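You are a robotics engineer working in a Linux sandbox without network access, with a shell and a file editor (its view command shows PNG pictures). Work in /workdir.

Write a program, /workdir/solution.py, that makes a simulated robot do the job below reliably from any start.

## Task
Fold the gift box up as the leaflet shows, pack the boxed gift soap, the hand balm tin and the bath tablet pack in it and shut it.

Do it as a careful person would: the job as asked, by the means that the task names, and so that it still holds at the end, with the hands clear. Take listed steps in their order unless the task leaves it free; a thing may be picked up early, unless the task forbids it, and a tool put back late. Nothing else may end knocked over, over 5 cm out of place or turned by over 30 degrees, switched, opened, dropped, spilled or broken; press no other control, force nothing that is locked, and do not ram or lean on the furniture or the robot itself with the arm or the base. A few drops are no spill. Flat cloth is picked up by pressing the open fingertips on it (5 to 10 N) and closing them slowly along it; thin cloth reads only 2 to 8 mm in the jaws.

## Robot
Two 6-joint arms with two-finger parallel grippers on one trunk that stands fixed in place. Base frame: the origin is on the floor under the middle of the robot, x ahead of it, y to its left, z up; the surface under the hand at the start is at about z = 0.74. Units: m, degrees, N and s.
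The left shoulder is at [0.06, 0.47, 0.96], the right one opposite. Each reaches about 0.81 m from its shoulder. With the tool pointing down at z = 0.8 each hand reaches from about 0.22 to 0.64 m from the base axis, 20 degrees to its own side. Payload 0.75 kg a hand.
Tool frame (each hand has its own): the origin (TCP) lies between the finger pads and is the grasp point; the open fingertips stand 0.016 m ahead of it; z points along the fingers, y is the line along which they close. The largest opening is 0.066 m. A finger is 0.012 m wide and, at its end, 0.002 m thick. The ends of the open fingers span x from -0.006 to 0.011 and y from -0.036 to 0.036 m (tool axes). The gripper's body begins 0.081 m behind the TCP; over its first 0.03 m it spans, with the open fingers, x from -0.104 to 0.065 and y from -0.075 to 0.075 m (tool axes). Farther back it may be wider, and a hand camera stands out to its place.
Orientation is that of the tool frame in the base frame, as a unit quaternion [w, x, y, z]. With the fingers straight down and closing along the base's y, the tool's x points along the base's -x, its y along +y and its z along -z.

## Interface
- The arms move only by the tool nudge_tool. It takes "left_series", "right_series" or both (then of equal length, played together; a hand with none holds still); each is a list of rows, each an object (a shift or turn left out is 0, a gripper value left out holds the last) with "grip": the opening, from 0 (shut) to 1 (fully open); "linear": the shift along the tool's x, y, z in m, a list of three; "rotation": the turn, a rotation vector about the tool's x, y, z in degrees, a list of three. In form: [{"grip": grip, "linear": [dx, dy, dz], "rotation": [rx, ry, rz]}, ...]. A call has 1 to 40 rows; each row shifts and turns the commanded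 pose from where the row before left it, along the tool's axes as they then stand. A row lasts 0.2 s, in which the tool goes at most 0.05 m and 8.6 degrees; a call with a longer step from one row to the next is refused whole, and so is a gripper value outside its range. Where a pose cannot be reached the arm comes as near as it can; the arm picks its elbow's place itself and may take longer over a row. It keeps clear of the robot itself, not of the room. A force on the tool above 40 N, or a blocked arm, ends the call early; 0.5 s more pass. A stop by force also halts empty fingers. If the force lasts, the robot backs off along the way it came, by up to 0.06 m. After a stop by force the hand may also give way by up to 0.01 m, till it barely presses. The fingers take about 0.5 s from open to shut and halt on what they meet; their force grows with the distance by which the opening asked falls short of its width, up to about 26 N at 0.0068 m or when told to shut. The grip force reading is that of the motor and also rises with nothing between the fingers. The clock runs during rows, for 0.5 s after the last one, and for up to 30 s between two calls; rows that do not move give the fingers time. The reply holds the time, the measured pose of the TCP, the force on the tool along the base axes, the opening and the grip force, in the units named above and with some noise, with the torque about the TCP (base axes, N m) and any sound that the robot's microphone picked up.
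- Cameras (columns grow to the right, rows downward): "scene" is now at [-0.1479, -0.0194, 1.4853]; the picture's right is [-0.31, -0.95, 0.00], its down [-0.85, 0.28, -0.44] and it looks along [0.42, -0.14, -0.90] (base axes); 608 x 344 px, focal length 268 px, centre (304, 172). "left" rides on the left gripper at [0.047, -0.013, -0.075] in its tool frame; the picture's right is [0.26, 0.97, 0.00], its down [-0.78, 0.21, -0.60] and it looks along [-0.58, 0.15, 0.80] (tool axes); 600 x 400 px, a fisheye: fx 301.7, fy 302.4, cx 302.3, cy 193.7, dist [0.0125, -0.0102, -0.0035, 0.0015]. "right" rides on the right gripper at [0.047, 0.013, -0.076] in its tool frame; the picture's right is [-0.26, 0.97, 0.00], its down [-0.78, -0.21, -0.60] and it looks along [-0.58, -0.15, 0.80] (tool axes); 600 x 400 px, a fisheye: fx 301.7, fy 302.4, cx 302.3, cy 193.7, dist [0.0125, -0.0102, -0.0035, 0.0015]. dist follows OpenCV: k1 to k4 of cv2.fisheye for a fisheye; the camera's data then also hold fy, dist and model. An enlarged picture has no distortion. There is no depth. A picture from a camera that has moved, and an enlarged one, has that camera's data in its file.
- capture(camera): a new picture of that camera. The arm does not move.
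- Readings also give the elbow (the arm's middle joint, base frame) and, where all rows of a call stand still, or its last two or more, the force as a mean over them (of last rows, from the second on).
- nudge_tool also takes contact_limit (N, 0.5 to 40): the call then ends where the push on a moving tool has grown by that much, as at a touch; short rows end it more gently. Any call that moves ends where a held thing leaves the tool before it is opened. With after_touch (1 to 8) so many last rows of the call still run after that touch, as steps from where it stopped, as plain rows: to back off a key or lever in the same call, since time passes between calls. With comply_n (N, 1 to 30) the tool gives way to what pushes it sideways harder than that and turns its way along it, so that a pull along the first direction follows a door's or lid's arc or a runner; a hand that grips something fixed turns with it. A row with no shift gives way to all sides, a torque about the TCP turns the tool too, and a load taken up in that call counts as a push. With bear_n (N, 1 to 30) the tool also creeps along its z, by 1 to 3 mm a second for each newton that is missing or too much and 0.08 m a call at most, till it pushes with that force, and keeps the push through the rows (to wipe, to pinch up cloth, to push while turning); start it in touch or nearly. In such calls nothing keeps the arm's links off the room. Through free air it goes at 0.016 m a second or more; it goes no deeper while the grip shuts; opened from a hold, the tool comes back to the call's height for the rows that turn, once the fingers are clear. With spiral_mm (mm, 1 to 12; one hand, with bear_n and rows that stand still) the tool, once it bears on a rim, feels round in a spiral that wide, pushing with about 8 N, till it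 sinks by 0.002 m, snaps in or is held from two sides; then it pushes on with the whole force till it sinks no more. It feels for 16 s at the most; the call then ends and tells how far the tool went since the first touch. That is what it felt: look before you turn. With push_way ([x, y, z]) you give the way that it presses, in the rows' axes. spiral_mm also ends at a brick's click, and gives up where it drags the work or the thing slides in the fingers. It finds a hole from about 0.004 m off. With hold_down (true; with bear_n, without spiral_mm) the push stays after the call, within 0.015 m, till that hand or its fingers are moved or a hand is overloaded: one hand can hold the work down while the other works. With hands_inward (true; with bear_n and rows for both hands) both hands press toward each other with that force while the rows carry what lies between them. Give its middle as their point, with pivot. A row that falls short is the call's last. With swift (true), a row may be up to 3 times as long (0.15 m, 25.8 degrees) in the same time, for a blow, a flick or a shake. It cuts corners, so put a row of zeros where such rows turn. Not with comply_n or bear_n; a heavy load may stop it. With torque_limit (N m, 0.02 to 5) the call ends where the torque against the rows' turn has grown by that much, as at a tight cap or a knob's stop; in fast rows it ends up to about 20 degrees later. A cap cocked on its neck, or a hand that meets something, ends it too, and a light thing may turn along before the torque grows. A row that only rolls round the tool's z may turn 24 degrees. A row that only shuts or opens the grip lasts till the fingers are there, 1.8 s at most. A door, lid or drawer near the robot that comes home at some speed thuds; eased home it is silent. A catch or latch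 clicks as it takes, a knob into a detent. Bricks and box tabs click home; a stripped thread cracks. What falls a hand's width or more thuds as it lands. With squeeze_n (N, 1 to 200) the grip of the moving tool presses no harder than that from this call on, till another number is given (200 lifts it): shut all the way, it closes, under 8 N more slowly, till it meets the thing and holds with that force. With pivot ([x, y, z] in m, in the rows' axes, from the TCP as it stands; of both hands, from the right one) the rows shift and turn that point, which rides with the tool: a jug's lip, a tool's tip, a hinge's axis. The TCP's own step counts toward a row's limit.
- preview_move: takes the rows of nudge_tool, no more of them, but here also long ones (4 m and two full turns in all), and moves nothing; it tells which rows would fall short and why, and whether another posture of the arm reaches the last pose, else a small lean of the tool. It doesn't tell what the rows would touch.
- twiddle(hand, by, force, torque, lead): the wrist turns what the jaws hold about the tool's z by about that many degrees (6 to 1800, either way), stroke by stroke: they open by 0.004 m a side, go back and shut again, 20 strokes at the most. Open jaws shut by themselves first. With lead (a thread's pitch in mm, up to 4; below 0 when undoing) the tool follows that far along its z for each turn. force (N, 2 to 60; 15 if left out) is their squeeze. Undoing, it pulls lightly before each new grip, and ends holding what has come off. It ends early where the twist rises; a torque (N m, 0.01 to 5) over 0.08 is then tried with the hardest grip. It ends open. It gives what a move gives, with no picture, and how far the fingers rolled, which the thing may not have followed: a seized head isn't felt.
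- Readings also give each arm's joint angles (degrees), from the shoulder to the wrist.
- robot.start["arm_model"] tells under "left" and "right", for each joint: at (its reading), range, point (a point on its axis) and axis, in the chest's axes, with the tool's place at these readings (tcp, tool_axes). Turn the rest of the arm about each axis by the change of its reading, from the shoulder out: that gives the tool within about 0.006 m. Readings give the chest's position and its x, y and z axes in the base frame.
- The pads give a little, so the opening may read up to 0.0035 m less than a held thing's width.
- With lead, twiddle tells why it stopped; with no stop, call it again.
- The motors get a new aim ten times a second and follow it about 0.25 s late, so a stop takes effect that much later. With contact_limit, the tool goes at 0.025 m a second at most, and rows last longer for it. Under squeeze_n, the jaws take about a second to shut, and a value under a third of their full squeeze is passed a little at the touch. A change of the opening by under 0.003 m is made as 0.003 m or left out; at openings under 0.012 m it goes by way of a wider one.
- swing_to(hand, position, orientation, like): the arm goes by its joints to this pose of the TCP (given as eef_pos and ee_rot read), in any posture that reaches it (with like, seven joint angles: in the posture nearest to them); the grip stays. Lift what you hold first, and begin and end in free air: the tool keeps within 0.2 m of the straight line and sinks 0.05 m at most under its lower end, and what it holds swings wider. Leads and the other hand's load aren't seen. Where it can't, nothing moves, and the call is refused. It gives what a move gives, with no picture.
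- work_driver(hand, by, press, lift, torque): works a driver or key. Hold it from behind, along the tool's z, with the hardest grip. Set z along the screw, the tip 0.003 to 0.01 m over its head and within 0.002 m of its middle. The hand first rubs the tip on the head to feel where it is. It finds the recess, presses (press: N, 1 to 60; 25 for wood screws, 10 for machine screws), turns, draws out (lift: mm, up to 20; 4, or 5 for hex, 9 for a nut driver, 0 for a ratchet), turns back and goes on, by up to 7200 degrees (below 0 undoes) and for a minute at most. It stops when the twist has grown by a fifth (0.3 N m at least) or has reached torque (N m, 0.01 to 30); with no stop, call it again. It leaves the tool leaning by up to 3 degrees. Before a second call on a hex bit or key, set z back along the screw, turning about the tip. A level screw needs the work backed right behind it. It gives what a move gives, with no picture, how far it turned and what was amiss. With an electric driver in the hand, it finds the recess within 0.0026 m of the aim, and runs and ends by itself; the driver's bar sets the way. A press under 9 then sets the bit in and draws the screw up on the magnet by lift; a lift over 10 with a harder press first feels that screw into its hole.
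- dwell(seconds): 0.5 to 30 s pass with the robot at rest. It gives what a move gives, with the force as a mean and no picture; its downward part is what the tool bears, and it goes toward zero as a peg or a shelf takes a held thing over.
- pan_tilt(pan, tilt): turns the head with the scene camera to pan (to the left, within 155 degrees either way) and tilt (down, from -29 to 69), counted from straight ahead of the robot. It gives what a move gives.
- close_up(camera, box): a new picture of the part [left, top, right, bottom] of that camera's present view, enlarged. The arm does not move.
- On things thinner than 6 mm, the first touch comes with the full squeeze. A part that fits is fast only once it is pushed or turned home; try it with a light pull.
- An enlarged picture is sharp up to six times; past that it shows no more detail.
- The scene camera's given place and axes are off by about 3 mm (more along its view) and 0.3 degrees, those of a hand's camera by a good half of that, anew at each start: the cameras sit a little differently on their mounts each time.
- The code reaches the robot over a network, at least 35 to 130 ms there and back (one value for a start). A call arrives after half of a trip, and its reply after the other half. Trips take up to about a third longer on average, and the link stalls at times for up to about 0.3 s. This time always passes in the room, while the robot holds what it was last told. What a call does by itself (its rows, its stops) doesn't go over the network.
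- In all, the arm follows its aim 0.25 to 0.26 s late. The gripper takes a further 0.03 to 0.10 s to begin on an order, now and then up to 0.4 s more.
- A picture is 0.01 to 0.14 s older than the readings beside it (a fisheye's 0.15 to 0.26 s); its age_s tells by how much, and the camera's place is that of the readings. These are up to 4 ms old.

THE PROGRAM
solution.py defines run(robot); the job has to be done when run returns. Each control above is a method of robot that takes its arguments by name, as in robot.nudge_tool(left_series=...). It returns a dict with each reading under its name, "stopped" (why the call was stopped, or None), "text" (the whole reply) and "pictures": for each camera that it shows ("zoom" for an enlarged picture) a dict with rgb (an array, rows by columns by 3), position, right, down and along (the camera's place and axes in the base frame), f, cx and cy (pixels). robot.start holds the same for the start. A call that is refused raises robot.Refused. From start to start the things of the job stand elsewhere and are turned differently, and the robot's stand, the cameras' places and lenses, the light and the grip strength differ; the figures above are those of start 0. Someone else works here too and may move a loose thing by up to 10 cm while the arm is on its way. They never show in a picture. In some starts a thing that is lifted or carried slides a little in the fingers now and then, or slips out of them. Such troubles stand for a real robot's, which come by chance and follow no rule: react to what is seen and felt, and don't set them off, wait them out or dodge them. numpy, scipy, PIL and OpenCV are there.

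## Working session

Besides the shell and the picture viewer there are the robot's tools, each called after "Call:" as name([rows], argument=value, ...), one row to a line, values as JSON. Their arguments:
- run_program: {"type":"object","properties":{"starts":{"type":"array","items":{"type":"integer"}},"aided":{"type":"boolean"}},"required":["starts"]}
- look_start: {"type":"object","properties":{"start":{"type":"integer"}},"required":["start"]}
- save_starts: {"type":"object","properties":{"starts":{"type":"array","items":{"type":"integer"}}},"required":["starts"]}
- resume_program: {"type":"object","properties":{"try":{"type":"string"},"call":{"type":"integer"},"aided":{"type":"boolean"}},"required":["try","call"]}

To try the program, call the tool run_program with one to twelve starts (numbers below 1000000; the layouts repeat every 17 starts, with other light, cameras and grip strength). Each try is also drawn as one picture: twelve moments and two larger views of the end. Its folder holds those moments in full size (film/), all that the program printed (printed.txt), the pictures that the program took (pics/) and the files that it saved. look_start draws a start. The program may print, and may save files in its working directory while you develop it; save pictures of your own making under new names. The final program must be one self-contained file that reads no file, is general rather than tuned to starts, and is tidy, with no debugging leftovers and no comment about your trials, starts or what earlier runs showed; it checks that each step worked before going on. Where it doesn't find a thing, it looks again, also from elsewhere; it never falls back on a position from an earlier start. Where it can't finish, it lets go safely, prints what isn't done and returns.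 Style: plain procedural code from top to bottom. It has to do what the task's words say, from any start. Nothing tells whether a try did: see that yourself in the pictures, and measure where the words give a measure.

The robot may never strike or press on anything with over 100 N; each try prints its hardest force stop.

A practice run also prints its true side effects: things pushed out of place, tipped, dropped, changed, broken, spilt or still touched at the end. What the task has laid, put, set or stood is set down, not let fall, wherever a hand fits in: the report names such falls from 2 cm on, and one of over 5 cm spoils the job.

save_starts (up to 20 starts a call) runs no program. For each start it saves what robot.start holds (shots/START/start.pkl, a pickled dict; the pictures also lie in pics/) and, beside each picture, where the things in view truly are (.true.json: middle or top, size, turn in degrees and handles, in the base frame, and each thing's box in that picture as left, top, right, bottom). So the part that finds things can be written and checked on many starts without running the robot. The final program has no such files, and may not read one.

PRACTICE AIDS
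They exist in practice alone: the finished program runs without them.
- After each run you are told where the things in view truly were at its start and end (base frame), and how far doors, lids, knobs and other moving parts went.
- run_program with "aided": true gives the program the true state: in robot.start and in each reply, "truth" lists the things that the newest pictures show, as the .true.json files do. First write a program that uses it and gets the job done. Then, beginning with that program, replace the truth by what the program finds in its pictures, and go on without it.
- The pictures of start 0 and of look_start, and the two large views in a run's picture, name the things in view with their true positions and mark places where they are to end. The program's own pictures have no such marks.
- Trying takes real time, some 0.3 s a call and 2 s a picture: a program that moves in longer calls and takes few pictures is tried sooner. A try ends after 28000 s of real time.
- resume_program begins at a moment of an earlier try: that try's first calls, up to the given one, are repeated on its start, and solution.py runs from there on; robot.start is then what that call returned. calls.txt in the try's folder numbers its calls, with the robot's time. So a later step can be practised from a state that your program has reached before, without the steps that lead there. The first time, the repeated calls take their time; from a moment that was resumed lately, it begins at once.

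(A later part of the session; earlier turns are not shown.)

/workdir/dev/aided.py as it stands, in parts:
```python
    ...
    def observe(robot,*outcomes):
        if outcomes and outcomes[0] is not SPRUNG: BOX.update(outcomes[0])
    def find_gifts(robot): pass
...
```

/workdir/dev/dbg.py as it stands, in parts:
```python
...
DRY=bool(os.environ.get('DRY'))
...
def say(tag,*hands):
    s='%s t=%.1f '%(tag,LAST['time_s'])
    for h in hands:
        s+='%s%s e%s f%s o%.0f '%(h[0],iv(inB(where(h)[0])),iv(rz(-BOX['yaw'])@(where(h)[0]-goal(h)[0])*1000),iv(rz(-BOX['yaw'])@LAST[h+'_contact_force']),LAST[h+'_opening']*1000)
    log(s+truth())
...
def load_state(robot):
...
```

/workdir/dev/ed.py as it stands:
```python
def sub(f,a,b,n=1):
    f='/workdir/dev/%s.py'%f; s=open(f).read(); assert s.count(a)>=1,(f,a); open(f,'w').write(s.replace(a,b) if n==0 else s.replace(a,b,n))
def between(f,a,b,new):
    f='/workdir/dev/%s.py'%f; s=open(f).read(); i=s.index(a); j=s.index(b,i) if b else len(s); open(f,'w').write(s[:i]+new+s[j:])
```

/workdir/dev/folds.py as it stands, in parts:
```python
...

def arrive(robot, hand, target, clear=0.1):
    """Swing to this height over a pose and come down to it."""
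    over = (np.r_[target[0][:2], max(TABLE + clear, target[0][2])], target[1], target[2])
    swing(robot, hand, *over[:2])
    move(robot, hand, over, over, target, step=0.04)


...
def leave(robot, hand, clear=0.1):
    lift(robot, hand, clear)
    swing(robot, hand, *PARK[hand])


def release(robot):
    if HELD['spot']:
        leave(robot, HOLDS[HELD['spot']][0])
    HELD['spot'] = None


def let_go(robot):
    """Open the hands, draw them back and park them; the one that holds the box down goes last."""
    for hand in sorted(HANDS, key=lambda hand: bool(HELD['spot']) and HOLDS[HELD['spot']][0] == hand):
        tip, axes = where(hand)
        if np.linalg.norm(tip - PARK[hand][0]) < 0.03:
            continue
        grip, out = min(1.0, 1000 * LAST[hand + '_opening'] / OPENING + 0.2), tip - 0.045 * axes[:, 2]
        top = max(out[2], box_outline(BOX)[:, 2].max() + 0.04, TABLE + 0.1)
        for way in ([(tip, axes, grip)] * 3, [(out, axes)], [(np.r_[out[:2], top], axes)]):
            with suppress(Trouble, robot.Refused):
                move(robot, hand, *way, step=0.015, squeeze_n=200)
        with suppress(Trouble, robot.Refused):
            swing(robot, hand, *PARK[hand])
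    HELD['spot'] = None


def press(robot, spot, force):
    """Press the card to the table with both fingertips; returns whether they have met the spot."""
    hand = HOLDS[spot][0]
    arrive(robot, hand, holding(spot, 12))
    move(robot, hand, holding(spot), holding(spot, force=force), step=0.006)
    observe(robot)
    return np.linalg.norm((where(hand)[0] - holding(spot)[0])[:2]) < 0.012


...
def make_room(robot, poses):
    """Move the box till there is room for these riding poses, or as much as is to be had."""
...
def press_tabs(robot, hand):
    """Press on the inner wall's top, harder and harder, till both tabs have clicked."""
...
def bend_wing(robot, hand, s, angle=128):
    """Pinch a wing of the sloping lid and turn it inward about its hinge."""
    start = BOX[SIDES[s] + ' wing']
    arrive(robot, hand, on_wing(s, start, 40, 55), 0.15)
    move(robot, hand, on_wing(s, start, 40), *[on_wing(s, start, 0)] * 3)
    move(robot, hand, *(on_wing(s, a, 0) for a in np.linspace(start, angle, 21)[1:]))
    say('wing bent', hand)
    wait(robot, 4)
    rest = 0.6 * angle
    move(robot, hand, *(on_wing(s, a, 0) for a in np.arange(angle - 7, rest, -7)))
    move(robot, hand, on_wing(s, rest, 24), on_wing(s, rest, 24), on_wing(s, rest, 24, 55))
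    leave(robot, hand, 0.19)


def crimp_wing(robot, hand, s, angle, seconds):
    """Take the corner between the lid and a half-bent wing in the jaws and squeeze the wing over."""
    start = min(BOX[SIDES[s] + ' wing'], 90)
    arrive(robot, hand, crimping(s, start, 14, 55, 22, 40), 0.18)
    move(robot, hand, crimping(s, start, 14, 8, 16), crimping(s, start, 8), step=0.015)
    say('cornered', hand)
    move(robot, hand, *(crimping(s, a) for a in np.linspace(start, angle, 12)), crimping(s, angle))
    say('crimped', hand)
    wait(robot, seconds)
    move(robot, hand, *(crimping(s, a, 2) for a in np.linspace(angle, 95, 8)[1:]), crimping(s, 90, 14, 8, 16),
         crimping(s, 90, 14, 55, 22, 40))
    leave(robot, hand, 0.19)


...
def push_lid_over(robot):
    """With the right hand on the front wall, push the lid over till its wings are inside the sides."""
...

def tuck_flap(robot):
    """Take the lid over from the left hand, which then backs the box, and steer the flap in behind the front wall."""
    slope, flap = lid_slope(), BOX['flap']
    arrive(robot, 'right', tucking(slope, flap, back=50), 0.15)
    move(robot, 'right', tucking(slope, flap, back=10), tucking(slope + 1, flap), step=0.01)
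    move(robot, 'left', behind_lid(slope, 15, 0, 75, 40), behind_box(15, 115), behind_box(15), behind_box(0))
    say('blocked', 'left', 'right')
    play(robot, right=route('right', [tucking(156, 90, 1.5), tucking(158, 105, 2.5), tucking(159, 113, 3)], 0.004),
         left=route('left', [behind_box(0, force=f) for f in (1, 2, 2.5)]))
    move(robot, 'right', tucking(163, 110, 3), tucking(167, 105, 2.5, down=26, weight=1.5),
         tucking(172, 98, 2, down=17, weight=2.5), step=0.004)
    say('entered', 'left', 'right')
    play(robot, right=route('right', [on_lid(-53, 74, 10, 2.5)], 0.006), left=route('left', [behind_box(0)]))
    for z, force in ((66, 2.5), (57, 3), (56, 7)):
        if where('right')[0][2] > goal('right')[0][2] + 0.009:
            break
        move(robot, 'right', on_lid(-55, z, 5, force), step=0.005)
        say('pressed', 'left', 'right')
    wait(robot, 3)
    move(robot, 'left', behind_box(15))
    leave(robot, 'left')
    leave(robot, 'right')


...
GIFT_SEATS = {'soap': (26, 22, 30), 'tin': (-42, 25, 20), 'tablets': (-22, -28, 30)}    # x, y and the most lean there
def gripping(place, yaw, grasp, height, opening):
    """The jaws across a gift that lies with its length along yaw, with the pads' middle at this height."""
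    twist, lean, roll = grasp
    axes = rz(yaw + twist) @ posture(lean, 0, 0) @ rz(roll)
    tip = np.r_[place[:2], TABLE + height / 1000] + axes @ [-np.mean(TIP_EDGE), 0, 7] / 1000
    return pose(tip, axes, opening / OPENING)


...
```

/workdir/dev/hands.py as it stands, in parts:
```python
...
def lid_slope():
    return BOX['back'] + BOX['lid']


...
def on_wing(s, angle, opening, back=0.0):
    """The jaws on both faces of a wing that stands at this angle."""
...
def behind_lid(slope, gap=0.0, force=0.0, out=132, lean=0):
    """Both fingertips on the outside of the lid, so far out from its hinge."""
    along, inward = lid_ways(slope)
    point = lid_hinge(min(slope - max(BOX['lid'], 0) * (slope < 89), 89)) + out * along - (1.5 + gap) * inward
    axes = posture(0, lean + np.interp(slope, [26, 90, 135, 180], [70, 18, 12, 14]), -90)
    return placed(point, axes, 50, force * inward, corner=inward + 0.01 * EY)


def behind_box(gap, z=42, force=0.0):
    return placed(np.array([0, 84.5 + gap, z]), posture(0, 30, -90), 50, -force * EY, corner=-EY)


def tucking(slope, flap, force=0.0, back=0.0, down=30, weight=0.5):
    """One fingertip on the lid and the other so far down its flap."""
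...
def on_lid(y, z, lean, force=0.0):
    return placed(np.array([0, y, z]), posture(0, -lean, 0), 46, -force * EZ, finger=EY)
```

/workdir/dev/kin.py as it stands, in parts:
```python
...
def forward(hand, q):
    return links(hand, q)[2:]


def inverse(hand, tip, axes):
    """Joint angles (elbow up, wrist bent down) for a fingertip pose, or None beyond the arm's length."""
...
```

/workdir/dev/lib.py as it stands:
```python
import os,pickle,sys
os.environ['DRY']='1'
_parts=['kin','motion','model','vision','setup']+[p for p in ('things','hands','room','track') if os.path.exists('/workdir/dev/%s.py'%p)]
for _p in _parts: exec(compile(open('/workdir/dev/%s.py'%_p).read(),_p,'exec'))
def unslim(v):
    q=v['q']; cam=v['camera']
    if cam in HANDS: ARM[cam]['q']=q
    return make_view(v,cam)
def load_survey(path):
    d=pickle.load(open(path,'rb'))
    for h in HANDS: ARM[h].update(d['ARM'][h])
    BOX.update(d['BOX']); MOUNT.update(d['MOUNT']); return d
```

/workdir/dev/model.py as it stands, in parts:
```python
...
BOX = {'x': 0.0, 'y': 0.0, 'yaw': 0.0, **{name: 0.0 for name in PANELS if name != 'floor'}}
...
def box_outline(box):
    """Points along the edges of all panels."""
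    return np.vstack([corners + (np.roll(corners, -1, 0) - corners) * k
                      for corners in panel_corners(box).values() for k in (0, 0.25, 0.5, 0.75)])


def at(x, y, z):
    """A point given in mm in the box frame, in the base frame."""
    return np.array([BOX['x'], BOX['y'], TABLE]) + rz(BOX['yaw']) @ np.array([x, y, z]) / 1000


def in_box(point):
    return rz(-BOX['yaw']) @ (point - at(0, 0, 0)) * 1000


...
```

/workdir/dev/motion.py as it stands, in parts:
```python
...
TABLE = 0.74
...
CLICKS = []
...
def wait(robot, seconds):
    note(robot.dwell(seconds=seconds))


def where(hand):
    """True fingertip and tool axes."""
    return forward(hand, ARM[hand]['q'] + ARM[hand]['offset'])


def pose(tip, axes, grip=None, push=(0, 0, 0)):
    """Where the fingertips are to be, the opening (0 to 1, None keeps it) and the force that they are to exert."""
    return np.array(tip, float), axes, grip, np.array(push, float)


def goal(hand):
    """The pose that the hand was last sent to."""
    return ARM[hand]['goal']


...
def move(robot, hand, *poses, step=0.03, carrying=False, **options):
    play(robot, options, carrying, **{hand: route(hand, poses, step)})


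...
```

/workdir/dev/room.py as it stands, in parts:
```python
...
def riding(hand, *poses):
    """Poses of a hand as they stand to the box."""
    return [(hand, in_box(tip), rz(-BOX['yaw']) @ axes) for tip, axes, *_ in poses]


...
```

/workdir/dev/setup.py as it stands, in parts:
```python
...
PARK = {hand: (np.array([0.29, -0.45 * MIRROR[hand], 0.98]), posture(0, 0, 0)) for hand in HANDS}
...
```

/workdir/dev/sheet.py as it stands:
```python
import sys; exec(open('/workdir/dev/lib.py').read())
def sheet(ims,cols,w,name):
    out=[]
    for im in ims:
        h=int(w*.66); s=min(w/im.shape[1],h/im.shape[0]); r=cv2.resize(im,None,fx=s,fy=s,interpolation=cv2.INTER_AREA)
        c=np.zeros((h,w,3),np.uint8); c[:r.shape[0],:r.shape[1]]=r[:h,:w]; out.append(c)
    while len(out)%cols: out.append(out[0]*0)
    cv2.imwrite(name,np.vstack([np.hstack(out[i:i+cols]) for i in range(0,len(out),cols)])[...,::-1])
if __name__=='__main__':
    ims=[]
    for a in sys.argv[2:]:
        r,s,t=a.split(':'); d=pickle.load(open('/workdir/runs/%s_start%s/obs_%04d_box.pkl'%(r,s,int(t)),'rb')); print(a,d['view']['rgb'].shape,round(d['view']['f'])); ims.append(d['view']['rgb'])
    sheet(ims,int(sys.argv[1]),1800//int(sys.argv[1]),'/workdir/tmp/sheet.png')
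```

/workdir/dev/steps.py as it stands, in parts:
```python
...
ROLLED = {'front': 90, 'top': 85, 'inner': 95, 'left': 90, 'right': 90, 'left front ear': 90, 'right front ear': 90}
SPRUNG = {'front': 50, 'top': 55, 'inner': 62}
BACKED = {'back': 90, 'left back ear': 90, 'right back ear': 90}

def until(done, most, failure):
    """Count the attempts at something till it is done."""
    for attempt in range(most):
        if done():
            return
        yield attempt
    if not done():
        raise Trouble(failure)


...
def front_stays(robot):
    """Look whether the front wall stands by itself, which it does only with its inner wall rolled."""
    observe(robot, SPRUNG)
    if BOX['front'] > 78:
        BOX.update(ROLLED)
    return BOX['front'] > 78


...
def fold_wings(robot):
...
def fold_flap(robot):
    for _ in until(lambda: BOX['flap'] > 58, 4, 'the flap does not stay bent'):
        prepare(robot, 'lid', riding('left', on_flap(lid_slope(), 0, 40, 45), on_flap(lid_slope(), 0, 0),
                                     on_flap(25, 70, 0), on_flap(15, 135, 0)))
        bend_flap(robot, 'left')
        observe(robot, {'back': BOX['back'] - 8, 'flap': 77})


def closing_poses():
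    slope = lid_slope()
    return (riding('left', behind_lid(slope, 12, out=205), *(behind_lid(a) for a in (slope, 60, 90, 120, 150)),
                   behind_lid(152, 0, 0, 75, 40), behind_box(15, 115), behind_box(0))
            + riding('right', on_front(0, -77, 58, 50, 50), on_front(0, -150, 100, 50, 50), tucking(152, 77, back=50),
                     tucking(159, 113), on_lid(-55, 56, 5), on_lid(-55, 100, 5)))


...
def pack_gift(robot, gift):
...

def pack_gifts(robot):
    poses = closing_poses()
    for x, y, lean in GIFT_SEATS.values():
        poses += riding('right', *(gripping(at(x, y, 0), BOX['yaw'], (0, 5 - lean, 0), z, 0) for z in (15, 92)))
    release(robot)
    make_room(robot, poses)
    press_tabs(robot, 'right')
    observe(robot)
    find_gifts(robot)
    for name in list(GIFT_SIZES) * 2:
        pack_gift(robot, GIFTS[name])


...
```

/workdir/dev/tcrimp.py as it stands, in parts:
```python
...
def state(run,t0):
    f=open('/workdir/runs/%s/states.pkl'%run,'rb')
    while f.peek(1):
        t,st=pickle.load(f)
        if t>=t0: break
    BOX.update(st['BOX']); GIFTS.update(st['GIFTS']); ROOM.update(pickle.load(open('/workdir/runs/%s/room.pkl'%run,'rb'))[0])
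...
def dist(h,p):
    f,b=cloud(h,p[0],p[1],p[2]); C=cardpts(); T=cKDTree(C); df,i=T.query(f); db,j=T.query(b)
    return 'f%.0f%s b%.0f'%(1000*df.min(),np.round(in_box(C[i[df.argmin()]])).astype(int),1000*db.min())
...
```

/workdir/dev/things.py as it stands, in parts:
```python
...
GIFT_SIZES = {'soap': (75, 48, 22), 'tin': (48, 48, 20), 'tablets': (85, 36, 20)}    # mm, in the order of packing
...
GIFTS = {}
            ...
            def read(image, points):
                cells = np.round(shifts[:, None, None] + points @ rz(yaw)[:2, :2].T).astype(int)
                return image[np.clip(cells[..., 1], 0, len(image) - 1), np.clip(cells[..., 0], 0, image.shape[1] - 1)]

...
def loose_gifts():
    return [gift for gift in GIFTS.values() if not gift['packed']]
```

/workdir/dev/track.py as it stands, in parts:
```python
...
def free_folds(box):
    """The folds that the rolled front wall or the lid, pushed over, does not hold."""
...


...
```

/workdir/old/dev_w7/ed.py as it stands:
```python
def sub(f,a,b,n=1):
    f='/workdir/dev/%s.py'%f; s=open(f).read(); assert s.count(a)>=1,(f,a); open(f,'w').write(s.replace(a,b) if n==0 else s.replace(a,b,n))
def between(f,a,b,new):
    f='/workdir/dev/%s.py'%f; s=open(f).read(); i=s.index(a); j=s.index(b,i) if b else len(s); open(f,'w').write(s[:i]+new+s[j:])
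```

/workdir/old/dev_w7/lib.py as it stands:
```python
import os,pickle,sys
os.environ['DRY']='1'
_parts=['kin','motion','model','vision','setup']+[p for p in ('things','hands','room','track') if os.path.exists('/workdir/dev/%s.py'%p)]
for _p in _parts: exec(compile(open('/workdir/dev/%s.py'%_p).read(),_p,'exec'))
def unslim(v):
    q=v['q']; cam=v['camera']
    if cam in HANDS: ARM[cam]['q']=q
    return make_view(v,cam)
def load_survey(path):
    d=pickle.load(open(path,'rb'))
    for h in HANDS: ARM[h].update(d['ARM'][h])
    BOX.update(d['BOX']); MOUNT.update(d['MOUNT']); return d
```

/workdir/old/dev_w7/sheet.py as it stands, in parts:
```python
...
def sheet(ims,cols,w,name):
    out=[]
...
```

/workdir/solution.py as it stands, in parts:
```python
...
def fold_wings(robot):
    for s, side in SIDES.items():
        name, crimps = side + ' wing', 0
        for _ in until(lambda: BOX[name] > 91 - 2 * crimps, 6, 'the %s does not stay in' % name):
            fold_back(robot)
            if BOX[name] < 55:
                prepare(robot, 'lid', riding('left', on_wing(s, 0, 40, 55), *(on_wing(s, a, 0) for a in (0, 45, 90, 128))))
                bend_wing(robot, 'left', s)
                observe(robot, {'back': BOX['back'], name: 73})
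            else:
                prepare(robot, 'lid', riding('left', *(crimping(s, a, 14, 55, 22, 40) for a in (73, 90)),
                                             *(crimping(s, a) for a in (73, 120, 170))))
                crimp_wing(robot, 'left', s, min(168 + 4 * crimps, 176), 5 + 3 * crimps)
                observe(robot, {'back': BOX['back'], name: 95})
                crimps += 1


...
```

Call:
resume_program(try="066_start44", call=589, aided=true)

```text
start 44: the program ran to its end; ended at 1091 s after 39 calls; force stops 0; side effects: none; picture: runs/068_start44/film.png
truly, at the start (base frame, m): gift box middle [0.414, 0.246, 0.741], turned 1.0 degrees; boxed gift soap middle [0.27, -0.099, 0.751], turned 109.0 degrees; gift box inside top [0.414, 0.248, 0.743], turned 1.0 degrees; hand balm tin middle [0.509, -0.038, 0.75], turned -21.0 degrees; bath tablet pack middle [0.425, -0.127, 0.75], turned 17.0 degrees; gift box back wall middle [0.412, 0.354, 0.741], turned to -0.0 degrees (shut 90.0, open 0.0); gift box left back ear middle [0.299, 0.352, 0.741], turned to 0.0 degrees (shut 90.0, open 0.0); gift box left side middle [0.301, 0.244, 0.741], turned to -0.0 degrees (shut 90.0, open 0.0); gift box lid middle [0.411, 0.457, 0.741], turned to 0.0 degrees (shut 90.0, open 0.0); gift box right back ear middle [0.525, 0.355, 0.741], turned to 0.0 degrees (shut 90.0, open 0.0); gift box left lid wing middle [0.308, 0.459, 0.741], turned to 0.0 degrees (shut 90.0, open 0.0); gift box right side middle [0.527, 0.248, 0.741], turned to -0.0 degrees (shut 90.0, open 0.0); gift box right lid wing middle [0.513, 0.462, 0.741], turned to 0.0 degrees (shut 90.0, open 0.0); gift box front wall middle [0.415, 0.138, 0.741], turned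 to -0.0 degrees (shut 90.0, open 0.0); gift box left front ear middle [0.302, 0.137, 0.741], turned to -0.0 degrees (shut 90.0, open 0.0); gift box wall top middle [0.416, 0.108, 0.741], turned to -0.0 degrees (shut 90.0, open 0.0)
truly, at the end (base frame, m): gift box middle [0.332, -0.024, 0.741], turned -8.0 degrees; boxed gift soap middle [0.362, -0.006, 0.754], turned 172.0 degrees; gift box inside top [0.332, -0.022, 0.743], turned -8.0 degrees; hand balm tin middle [0.293, 0.004, 0.753], turned -28.0 degrees; bath tablet pack middle [0.309, -0.05, 0.753], turned -8.0 degrees; gift box lid middle [0.347, 0.082, 0.858], turned to 46.8 degrees (shut 90.0, open 0.0); gift box left lid wing middle [0.266, 0.073, 0.859], turned to 99.7 degrees (shut 90.0, open 0.0); gift box lid flap middle [0.343, 0.053, 0.942], turned to 62.1 degrees (shut 90.0, open 0.0); gift box wall top middle [0.321, -0.101, 0.795], turned to 89.7 degrees (shut 90.0, open 0.0); gift box front wall middle [0.321, -0.105, 0.768], turned to 89.5 degrees (shut 90.0, open 0.0); gift box inner wall middle [0.322, -0.098, 0.768], turned to 89.5 degrees (shut 90.0, open 0.0); gift box right lid wing middle [0.423, 0.05, 0.859], turned to 95.7 degrees (shut 90.0, open 0.0); gift box back wall middle [0.346, 0.074, 0.762], turned to 50.0 degrees (shut 90.0, open 0.0); gift box left back ear middle [0.287, 0.063, 0.768], turned to 87.2 degrees (shut 90.0, open 0.0)
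truly, parts that move: gift box back wall turns from 90 (shut) to 0 (open) degrees: -0 at the start, -0 to 90.5 on the way, 50 at the end; gift box left back ear turns from 90 (shut) to 0 (open) degrees: 0 at the start, 0 to 90 on the way, 87.2 at the end; gift box left side turns from 90 (shut) to 0 (open) degrees: -0 at the start, -0 to 89.9 on the way, 89.9 at the end; gift box lid turns from 90 (shut) to 0 (open) degrees: 0 at the start, -0.5 to 81.9 on the way, 46.8 at the end; gift box right back ear turns from 90 (shut) to 0 (open) degrees: 0 at the start, 0 to 90 on the way, 88.1 at the end; gift box left lid wing turns from 90 (shut) to 0 (open) degrees: 0 at the start, 0 to 99.9 on the way, 99.7 at the end; gift box right side turns from 90 (shut) to 0 (open) degrees: -0 at the start, -0 to 89.2 on the way, 89.2 at the end; gift box right lid wing turns from 90 (shut) to 0 (open) degrees: 0 at the start, 0 to 95.8 on the way, 95.7 at the end
```

```bash
cd /workdir && cat runs/068*/out.txt | cut -c1-150; python3 dev/sheet.py 3 $(ls runs/068*/obs*box.pkl | sed 's/.*obs_0*\([0-9]*\)_.*/068:44:\1/' | tail -3)
```

```text
OBS t=1023.2 @(334,-22,-8) 308 0.94  moved(0,0,0) | err(2,0,1) 
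pushed t=1036.0 l(1,-17,141) e(1,-1,1) f(-8,11,-1) o50 r(-2,-80,54) e(-2,0,-1) f(-5,-7,14) o50 box=332,-24,1 y-8 t0 D=49 B=90
A t=1052.1 D=29 B=45
A [('B', 45.1), ('D', 28.9), ('P', 76.8), ('lw', 99.7), ('rw', 95.8)]
OBS t=1052.1 @(334,-21,-8) 282 0.92 rb:86 lb:86 moved(0,0,0) | err(2,-1,0) 
OBS t=1056.6 @(334,-22,-8) 285 0.96  moved(0,-1,0) | err(2,-2,0) 
pushed t=1068.1 l(-1,-16,141) e(-1,0,0) f(-9,11,1) o50 r(-1,-81,51) e(-1,-2,-3) f(-2,-2,12) o50 D=51 B=89
down t=1077.9 l(1,1,72) e(1,-1,1) f(-4,5,6) o50 D=82 B=90 P=62 rb=90 lb=90
B t=1090.4 D=47 B=50 lb=87
B [('B', 50.0), ('D', 46.8), ('P', 62.1), ('lw', 99.7), ('rw', 95.7)]
068:44:1052 (344, 608, 3) 769
068:44:1056 (344, 608, 3) 778
068:44:1090 (344, 608, 3) 778
```

View /workdir/tmp/sheet.png

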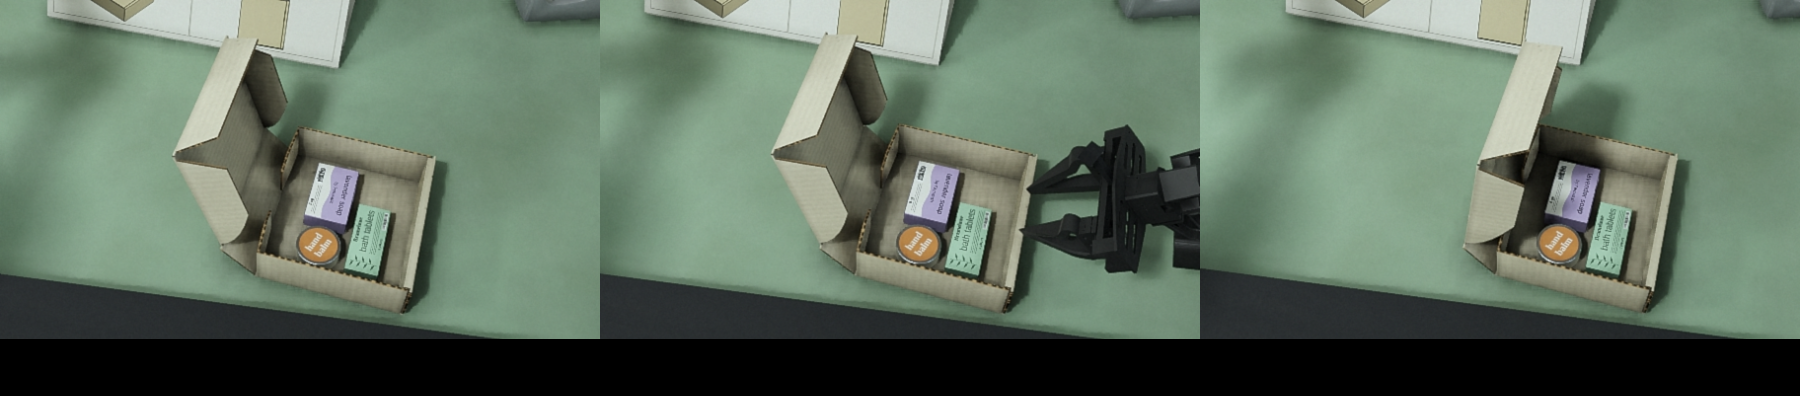

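```bash
cd /workdir && python3 - <<'E'
exec(open('dev/ed.py').read())
sub('hands',"min(slope - max(BOX['lid'], 0) * (slope < 89), 89)","min(slope - max(BOX['lid'], 0), 89)")
sub('folds','''def arrive(robot''','''def over_box():
    """The height over the table at which the fingertips pass the box."""
    return max(box_outline(BOX)[:, 2].max() - TABLE + 0.04, 0.1)


def arrive(robot''')
sub('folds',"top = max(out[2], box_outline(BOX)[:, 2].max() + 0.04, TABLE + 0.1)","top = max(out[2], TABLE + over_box())")
sub('folds',"on_wing(s, start, 40, 55), 0.15)","on_wing(s, start, 40, 55), over_box())")
sub('folds',"22, 40), 0.18)","22, 40), over_box())")
sub('folds',"leave(robot, hand, 0.19)","leave(robot, hand, over_box())",0)
sub('folds','''def tuck_flap(robot):''','''def press_lid(robot):
    """Press the lid down with the right hand for as long as it gives way."""
    for z, force in ((66, 2.5), (57, 3), (56, 7)):
        if where('right')[0][2] > goal('right')[0][2] + 0.009:
            break
        move(robot, 'right', on_lid(-55, z, 5, force), step=0.005)
        say('pressed', 'left', 'right')
    wait(robot, 3)


def tuck_flap(robot):''')
between('folds','''[behind_box(0)]))
''','''    move(robot, 'left', behind_box(15))
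    leave''','''[behind_box(0)]))
    press_lid(robot)
''')
sub('steps','''

def until(''','''SHUT = dict(BACKED, lid=90, flap=88)
AJAR = ({'back': 45, 'lid': 29}, {'back': 50, 'lid': 47, 'flap': 65})


def until(''')
between('steps','def pack_gifts','STEPS = ','''def place_for_packing(robot):
    poses = closing_poses()
    for x, y, lean in GIFT_SEATS.values():
        poses += riding('right', *(gripping(at(x, y, 0), BOX['yaw'], (0, 5 - lean, 0), z, 0) for z in (15, 92)))
    release(robot)
    make_room(robot, poses)


def pack_gifts(robot):
    place_for_packing(robot)
    press_tabs(robot, 'right')
    observe(robot)
    find_gifts(robot)
    for name in list(GIFT_SIZES) * 2:
        pack_gift(robot, GIFTS[name])


def shut_lid(robot):
    for attempt in until(lambda: lid_slope() > 175, 4, 'the lid does not shut'):
        if lid_slope() > 130:
            arrive(robot, 'right', on_lid(-55, 74, 5), over_box())
            press_lid(robot)
            leave(robot, 'right')
        else:
            if attempt:
                fold_wings(robot)
                fold_flap(robot)
            place_for_packing(robot)
            push_lid_over(robot)
            observe(robot, dict(BACKED, lid=59, flap=BOX['flap']))
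            tuck_flap(robot)
        observe(robot, SHUT, *AJAR)


def look_again(robot):
    """Find the box and the gifts as an interrupted move has left them."""
    if not loose_gifts():
        return observe(robot, SHUT, *AJAR)
    if BOX['front'] > 25 and len(CLICKS) < 2:
        front_stays(robot)
    observe(robot, {name: BOX[name] for name in free_folds(BOX) if name != 'lid'})
    find_gifts(robot)


''')
sub('steps','''                    observe(robot)
                    find_gifts(robot)
                step''','''                    look_again(robot)
                step''')
sub('steps',"    observe(robot, SPRUNG)\n    if BOX['front']","    observe(robot, ROLLED, SPRUNG)\n    if BOX['front']")
sub('aided',"if outcomes and outcomes[0] is not SPRUNG:","if outcomes:")
E
cat > dev/x_t.py <<'E'
def run(robot):
    load_state(robot); BOX.update(BACKED,lid=60,flap=77)
    look_again(robot)
    if DRY: BOX.update(AJAR[1])
    shut_lid(robot)
E
./mk x_t run=068_start44 t=1090.4; tail -3 runs/068_start44/calls.txt
```

```text
  NEAR before end {'swing right card': '-15(0,-45,133)'}
dry ok: calls 28 drags None time 48 cpu 0
resume 068_start44 call [('627', 's')] 1090.4
626 1087.8 s swing_to
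627 1090.4 s dwell
628 1090.5 s close_up
```

```bash
cd /workdir && cat > tmp/t3.py <<'E'
__name__='x'; exec(open('/workdir/dev/tcrimp.py').read())
state('066_start44',1047)
for back,h in ((50,.15),(60,.19)):
    a=tucking(lid_slope(),BOX['flap'],back=back); over=pose(np.r_[a[0][:2],max(a[0][2],TABLE+h)],a[1],a[2]); print(in_box(a[0]))
    for q in np.linspace(inverse('right',*PARK['right']),inverse('right',*over[:2]),9)[4:]:
        p=forward('right',q); print(' swing',np.round(in_box(p[0])),np.round(q),dist('right',(*p,50/66)))
E
python3 tmp/t3.py
```

```text
[  4.4        -69.61218461 162.59468653]
 swing [  63. -260.  214.] [ 27.  -4. 113.   7.  63.  28.] f194[ 63 -82  97] b238
 swing [  59. -212.  203.] [ 33.   0. 110.   9.  59.  33.] f152[ 69 -75 105] b206
 swing [  48. -163.  191.] [ 39.   5. 107.  11.  55.  39.] f109[ 49 -52 130] b178
 swing [  30. -115.  178.] [ 44.  10. 105.  12.  52.  44.] f67[ 19 -52 130] b150
 swing [  4. -70. 163.] [ 50.  14. 102.  14.  48.  50.] f42[  6 -52 130] b122
[  4.4        -73.02072816 171.99584767]
 swing [  62. -264.  226.] [ 27.  -6. 112.   7.  65.  28.] f204[ 60 -82  97] b249
 swing [  58. -216.  219.] [ 33.  -1. 109.   8.  62.  34.] f166[ 71 -70 111] b220
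 swing [  47. -167.  210.] [ 38.   3. 106.  10.  59.  40.] f125[ 36 -52 130] b197
 swing [  29. -119.  201.] [ 44.   7. 103.  12.  56.  45.] f89[ 19 -52 130] b172
 swing [  4. -73. 190.] [ 50.  12. 100.  13.  52.  51.] f68[  6 -52 130] b149
```

Call:
resume_program(try="068_start44", call=627, aided=true)

```text
start 44: the program ran to its end; ended at 1152 s after 31 calls; force stops 0; side effects: none; picture: runs/069_start44/film.png
truly, at the start (base frame, m): gift box middle [0.414, 0.246, 0.741], turned 1.0 degrees; boxed gift soap middle [0.27, -0.099, 0.751], turned 109.0 degrees; gift box inside top [0.414, 0.248, 0.743], turned 1.0 degrees; hand balm tin middle [0.509, -0.038, 0.75], turned -21.0 degrees; bath tablet pack middle [0.425, -0.127, 0.75], turned 17.0 degrees; gift box back wall middle [0.412, 0.354, 0.741], turned to -0.0 degrees (shut 90.0, open 0.0); gift box left back ear middle [0.299, 0.352, 0.741], turned to 0.0 degrees (shut 90.0, open 0.0); gift box left side middle [0.301, 0.244, 0.741], turned to -0.0 degrees (shut 90.0, open 0.0); gift box lid middle [0.411, 0.457, 0.741], turned to 0.0 degrees (shut 90.0, open 0.0); gift box right back ear middle [0.525, 0.355, 0.741], turned to 0.0 degrees (shut 90.0, open 0.0); gift box left lid wing middle [0.308, 0.459, 0.741], turned to 0.0 degrees (shut 90.0, open 0.0); gift box right side middle [0.527, 0.248, 0.741], turned to -0.0 degrees (shut 90.0, open 0.0); gift box right lid wing middle [0.513, 0.462, 0.741], turned to 0.0 degrees (shut 90.0, open 0.0); gift box front wall middle [0.415, 0.138, 0.741], turned to -0.0 degrees (shut 90.0, open 0.0); gift box left front ear middle [0.302, 0.137, 0.741], turned to -0.0 degrees (shut 90.0, open 0.0); gift box wall top middle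 [0.416, 0.108, 0.741], turned to -0.0 degrees (shut 90.0, open 0.0)
truly, at the end (base frame, m): gift box middle [0.332, -0.03, 0.741], turned -10.0 degrees; boxed gift soap middle [0.363, -0.013, 0.754], turned 171.0 degrees; gift box inside top [0.332, -0.029, 0.743], turned -10.0 degrees; hand balm tin middle [0.294, -0.001, 0.753], turned -30.0 degrees; bath tablet pack middle [0.308, -0.056, 0.753], turned -9.0 degrees; gift box wall top middle [0.319, -0.108, 0.795], turned to 89.6 degrees (shut 90.0, open 0.0); gift box front wall middle [0.318, -0.111, 0.768], turned to 89.5 degrees (shut 90.0, open 0.0); gift box inner wall middle [0.319, -0.104, 0.768], turned to 89.6 degrees (shut 90.0, open 0.0); gift box lid flap middle [0.32, -0.099, 0.771], turned to 86.8 degrees (shut 90.0, open 0.0)
truly, parts that move: gift box back wall turns from 90 (shut) to 0 (open) degrees: -0 at the start, -0 to 90.5 on the way, 87.7 at the end; gift box left back ear turns from 90 (shut) to 0 (open) degrees: 0 at the start, 0 to 90 on the way, 89.6 at the end; gift box left side turns from 90 (shut) to 0 (open) degrees: -0 at the start, -0 to 89.9 on the way, 89.9 at the end; gift box lid turns from 90 (shut) to 0 (open) degrees: 0 at the start, -0.5 to 93.2 on the way, 93 at the end; gift box right back ear turns from 90 (shut) to 0 (open) degrees: 0 at the start, 0 to 90 on the way, 89.6 at the end; gift box left lid wing turns from 90 (shut) to 0 (open) degrees: 0 at the start, 0 to 99.9 on the way, 99.2 at the end; gift box right side turns from 90 (shut) to 0 (open) degrees: -0 at the start, -0 to 91.5 on the way, 91.4 at the end; gift box right lid wing turns from 90 (shut) to 0 (open) degrees: 0 at the start, 0 to 96.8 on the way, 95.7 at the end
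```

```bash
cd /workdir && cat runs/069*/out.txt | cut -c1-170
```

```text
OBS t=1090.4 @(334,-22,-8) 235 0.98 B:47 D:50 P:64 rb:84 lb:80 moved(0,1,0) | err(2,-1,0) lb?80/87 
plan 18 t=1090.4 
OBS t=1102.8 @(334,-22,-8) 227 0.94  moved(0,0,0) | err(2,-1,0) lb?80/87 
pushed t=1113.9 l(3,-14,144) e(3,2,4) f(-7,11,1) o50 r(-2,-81,53) e(-2,-1,-2) f(-2,-3,13) o50 box=334,-23,1 y-9 t0 D=58 R=92 B=82
OBS t=1121.3 @(337,-16,-8) 176 0.88 B:90 D:63 P:66 rb:90 lb:90 moved(2,5,0) | err(3,3,0) B?90/85 D?63/68 P?66/62 
blocked t=1132.2 l(-1,85,42) e(-1,-1,1) f(-6,5,2) o50 r(4,-57,109) e(0,1,0) f(1,2,3) o41 P=67
entered t=1137.2 l(-1,83,41) e(-1,-2,0) f(-5,6,1) o50 r(4,-61,65) e(-1,0,-1) f(0,-3,-4) o22 P=104 B=87 D=86
pressed t=1139.8 l(-2,82,42) e(-2,-4,0) f(-5,4,2) o50 r(3,-79,63) e(-1,-1,-1) f(-3,-8,2) o46 box=332,-30,1 y-10 t0 B=89 P=92 D=87
pressed t=1140.8 l(-2,82,42) e(-2,-4,0) f(-6,3,2) o50 r(3,-80,52) e(-1,-2,-3) f(0,0,3) o46 P=88 D=92
pressed t=1141.6 l(-2,82,42) e(-2,-4,0) f(-5,3,3) o50 r(2,-81,48) e(-2,-3,-6) f(1,0,5) o46 P=87 D=93
OBS t=1152.3 @(334,-25,-10) 250 0.83 D:88 P:72 moved(-2,-9,-2) | err(2,1,0) P?72/87 
```

```bash
cd /workdir && for d in runs/06[34]_*; do echo "$(basename $d | cut -c10-) $(grep GIFTS $d/out.txt | tail -1 | sed 's/GIFTS//; s/ e([-0-9,]*)//g') | $(grep '^gripped' $d/out.txt | grep -o ' o[0-9]*' | tr -d '\n') | $(grep -c 'left the tool' $d/out.txt)"; done; python3 - <<'E'
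exec(open('dev/ed.py').read())
sub('steps',"min(168 + 4 * crimps, 176), 5 + 3 * crimps)","min(164 + 2 * s + 4 * crimps, 176), 5 + 2 * crimps)")
E
cat > final <<'E'
#!/usr/bin/env python3
"""Builds the final solution.py (no debugging code) and lists names that are not used."""
import ast,re,os,collections
os.chdir('/workdir')
src=''.join(open('dev/%s.py'%p).read() for p in ['head','kin','motion','model','vision','setup','things','hands','room','track','folds','steps'])
src=''.join(l for l in src.splitlines(True) if not re.match(r'\s*say\(',l) and '# DEBUG' not in l)
tree=ast.parse(src); open('solution.py','w').write(src)
used=collections.Counter(n.id for n in ast.walk(tree) if isinstance(n,ast.Name) and isinstance(n.ctx,ast.Load))
top=[n.name for n in tree.body if isinstance(n,(ast.FunctionDef,ast.ClassDef))]+[m.id for n in tree.body if isinstance(n,ast.Assign) for t in n.targets for m in ast.walk(t) if isinstance(m,ast.Name)]
print('unused:',[n for n in top if not used[n]],'twice:',[n for n,c in collections.Counter(top).items() if c>1])
for f in ast.walk(tree):
    if isinstance(f,ast.FunctionDef):
        loads={n.id for n in ast.walk(f) if isinstance(n,ast.Name) and isinstance(n.ctx,ast.Load)}
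        dead={n.id for n in ast.walk(f) if isinstance(n,ast.Name) and isinstance(n.ctx,ast.Store)}|{a.arg for a in f.args.args}
        if dead-loads-{'_'}: print(f.name,dead-loads-{'_'})
import builtins
stored={n.id for n in ast.walk(tree) if isinstance(n,ast.Name) and isinstance(n.ctx,ast.Store)}|{n.arg for n in ast.walk(tree) if isinstance(n,ast.arg)}|{n.name for n in ast.walk(tree) if isinstance(n,(ast.FunctionDef,ast.ClassDef))}
print('undefined:',set(used)-stored-set(dir(builtins))-{'re','cv2','np','suppress','Rotation'})
print(len(src.splitlines()),'lines; long:',[(i+1,len(l)) for i,l in enumerate(src.splitlines()) if len(l)>120])
E
chmod +x final; cat > dev/head.py <<'E'
"""Folds the gift box as its leaflet shows, packs the soap, the tin and the tablets in it and shuts it.

The robot first calibrates its arms and cameras on the flat blank. Then one hand holds the card down while the other
folds the sides, the ears, the front wall, the back wall, the wings and the flap, each past its angle, as card springs
back. After every move a model of the box is fitted to a new picture, and what has not worked is done again.
"""
E
./final
```

```text
19  soap(271,-247)110 tin(390,-297)0 tablets(575,-222)0 |  o48 | 0
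21  soapIN(27,25)168 tinIN(-38,26)0 tabletsIN(-18,-29)171 |  o48 o47 o48 o48 o46 o35 | 5
22  soap(269,-231)177 tin(345,-327)0 tablets(454,-246)27 |  o48 o35 o47 | 0
24  soap(313,-267)65 tin(388,-367)0 tablets(428,-247)83 |  o35 o46 | 0
29  soapIN(23,24)170 tinIN(-40,25)0 tabletsIN(-21,-29)172 |  o48 o35 o48 o47 o35 | 1
31  soapIN(25,21)173 tinIN(-39,27)0 tabletsIN(-27,-27)173 |  o48 o47 o35 o35 o48 o47 o35 | 2
34  soapIN(28,25)170 tinIN(-44,23)0 tabletsIN(-22,-29)173 |  o35 o48 o46 o48 o47 o35 | 1
35  soapIN(26,20)172 tinIN(-39,24)0 tabletsIN(-24,-27)173 |  o46 o48 o48 o47 o35 | 1
36  soapIN(24,23)170 tinIN(-42,24)0 tabletsIN(-18,-30)171 |  o48 o48 o47 o35 | 2
37  soapIN(25,25)170 tinIN(-40,24)0 tabletsIN(-21,-27)173 |  o48 o35 o48 o47 o35 | 5
38  soapIN(27,21)170 tinIN(-35,25)0 tabletsIN(-21,-30)171 |  o48 o46 o48 o46 o35 | 2
39  soapIN(26,23)172 tinIN(-43,23)0 tabletsIN(-22,-28)171 |  o48 o35 o47 o48 o47 o35 | 2
40  soapIN(29,21)172 tinIN(-42,26)0 tabletsIN(-23,-27)173 |  o35 o48 o46 o46 o48 o46 o35 | 3
41  soapIN(23,23)172 tinIN(-42,23)0 tabletsIN(-23,-31)171 |  o35 o47 o48 o47 o35 | 2
42  soapIN(25,25)174 tinIN(-40,25)0 tabletsIN(-21,-27)171 |  o48 o35 o48 o47 o35 | 1
43  soapIN(28,22)172 tinIN(-37,26)0 tabletsIN(-23,-28)173 |  o35 o48 o47 o35 | 1
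44  soap(221,-56)115 tin(511,-33)0 tablets(430,-248)17 |  o35 o0 | 0
45  soapIN(25,22)170 tinIN(-36,21)0 tabletsIN(-20,-30)172 |  o35 o47 o48 o48 o47 o35 | 2
unused: [] twice: []
edge_samples {'parent'}
undefined: {'trouble'}
1962 lines; long: [(600, 123), (601, 121), (1381, 121), (1626, 123), (1784, 121), (1842, 123)]
```

```bash
cd /workdir && ls && cat final && cat mk && wc -l solution.py dev/*.py
```

```text
__pycache__
dev
final
mk
old
pics
runs
shots
solution.py
start0
tmp
#!/usr/bin/env python3
"""Builds the final solution.py (no debugging code) and lists names that are not used."""
import ast,re,os,collections
os.chdir('/workdir')
src=''.join(open('dev/%s.py'%p).read() for p in ['head','kin','motion','model','vision','setup','things','hands','room','track','folds','steps'])
src=''.join(l for l in src.splitlines(True) if not re.match(r'\s*say\(',l) and '# DEBUG' not in l)
tree=ast.parse(src); open('solution.py','w').write(src)
used=collections.Counter(n.id for n in ast.walk(tree) if isinstance(n,ast.Name) and isinstance(n.ctx,ast.Load))
top=[n.name for n in tree.body if isinstance(n,(ast.FunctionDef,ast.ClassDef))]+[m.id for n in tree.body if isinstance(n,ast.Assign) for t in n.targets for m in ast.walk(t) if isinstance(m,ast.Name)]
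print('unused:',[n for n in top if not used[n]],'twice:',[n for n,c in collections.Counter(top).items() if c>1])
for f in ast.walk(tree):
    if isinstance(f,ast.FunctionDef):
        loads={n.id for n in ast.walk(f) if isinstance(n,ast.Name) and isinstance(n.ctx,ast.Load)}
        dead={n.id for n in ast.walk(f) if isinstance(n,ast.Name) and isinstance(n.ctx,ast.Store)}|{a.arg for a in f.args.args}
        if dead-loads-{'_'}: print(f.name,dead-loads-{'_'})
import builtins
stored={n.id for n in ast.walk(tree) if isinstance(n,ast.Name) and isinstance(n.ctx,ast.Store)}|{n.arg for n in ast.walk(tree) if isinstance(n,ast.arg)}|{n.name for n in ast.walk(tree) if isinstance(n,(ast.FunctionDef,ast.ClassDef))}
print('undefined:',set(used)-stored-set(dir(builtins))-{'re','cv2','np','suppress','Rotation'})
print(len(src.splitlines()),'lines; long:',[(i+1,len(l)) for i,l in enumerate(src.splitlines()) if len(l)>120])
#!/usr/bin/env python3
"""mk EXP [aided=1] [steps=a:b] [run=PREFIX t=TIME] [dry=0,1,2]"""
import sys,os,glob,pickle,base64,zlib,subprocess,numpy as np
os.chdir('/workdir'); exp=sys.argv[1]; o=dict(a.split('=') for a in sys.argv[2:])
parts=['kin','motion','model','vision','setup','things','hands','room','track','folds','steps','dbg','aided',exp]
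a,b=(o.get('steps',':').split(':'))
src=''
for p in parts:
    if p=='aided': src+='\nAIDED=%s; FIRST=%s; LAST_STEP=%s\n'%(o.get('aided','1'),a or 0,b or 99)
    if os.path.exists('dev/%s.py'%p): src+=open('dev/%s.py'%p).read()
if 'run' in o:
    d=glob.glob('runs/%s*'%o['run'])[0]
    f=open(d+'/states.pkl','rb'); S=[]
    while f.peek(1): S.append(pickle.load(f))
    t,st=min(S[::-1],key=lambda s:abs(s[0]-float(o['t'])))
    room,view=pickle.load(open(d+'/room.pkl','rb'))
    st['ROOM']={k:np.clip(v,-120,120).round().astype('i1') for k,v in room.items()}; st['SCENE']={'view':view}
    src+='\nSTATE=%r\n'%base64.b64encode(zlib.compress(pickle.dumps(st)))
    c=[l.split() for l in open(d+'/calls.txt') if l[0].isdigit()]
    print('resume',d[5:],'call',[(l[0],l[2]) for l in c if abs(float(l[1])-t)<.06],t)
open('solution.py','w').write(src); compile(src,'solution.py','exec')
if 'run' in o and 'dry' not in o: os.system('python3 dev/dry.py 2>&1 | tail -24')
ps=[subprocess.Popen(['python3','dev/dry.py',s]+(['v'] if 'v' in o else []),stdout=subprocess.PIPE,stderr=subprocess.STDOUT,text=True) for s in o.get('dry','').split(',') if s]
for p in ps: print(p.communicate()[0].rstrip()[-3500:])
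  1962 solution.py
    37 dev/aided.py
    30 dev/base0.py
    68 dev/dbg.py
   125 dev/dry.py
     4 dev/ed.py
   540 dev/folds.py
   179 dev/hands.py
     6 dev/head.py
   108 dev/kin.py
    11 dev/kin0.py
    10 dev/leaf.py
    12 dev/lib.py
    98 dev/model.py
   175 dev/motion.py
    12 dev/rep.py
    98 dev/room.py
    46 dev/setup.py
    13 dev/sheet.py
    19 dev/show.py
   241 dev/steps.py
    21 dev/tcrimp.py
     8 dev/tdraw.py
    10 dev/tgift.py
   134 dev/things.py
   186 dev/track.py
    45 dev/tseq.py
    23 dev/ttrack.py
   190 dev/vision.py
    17 dev/x_full.py
    12 dev/x_p.py
     5 dev/x_t.py
  4445 total
```

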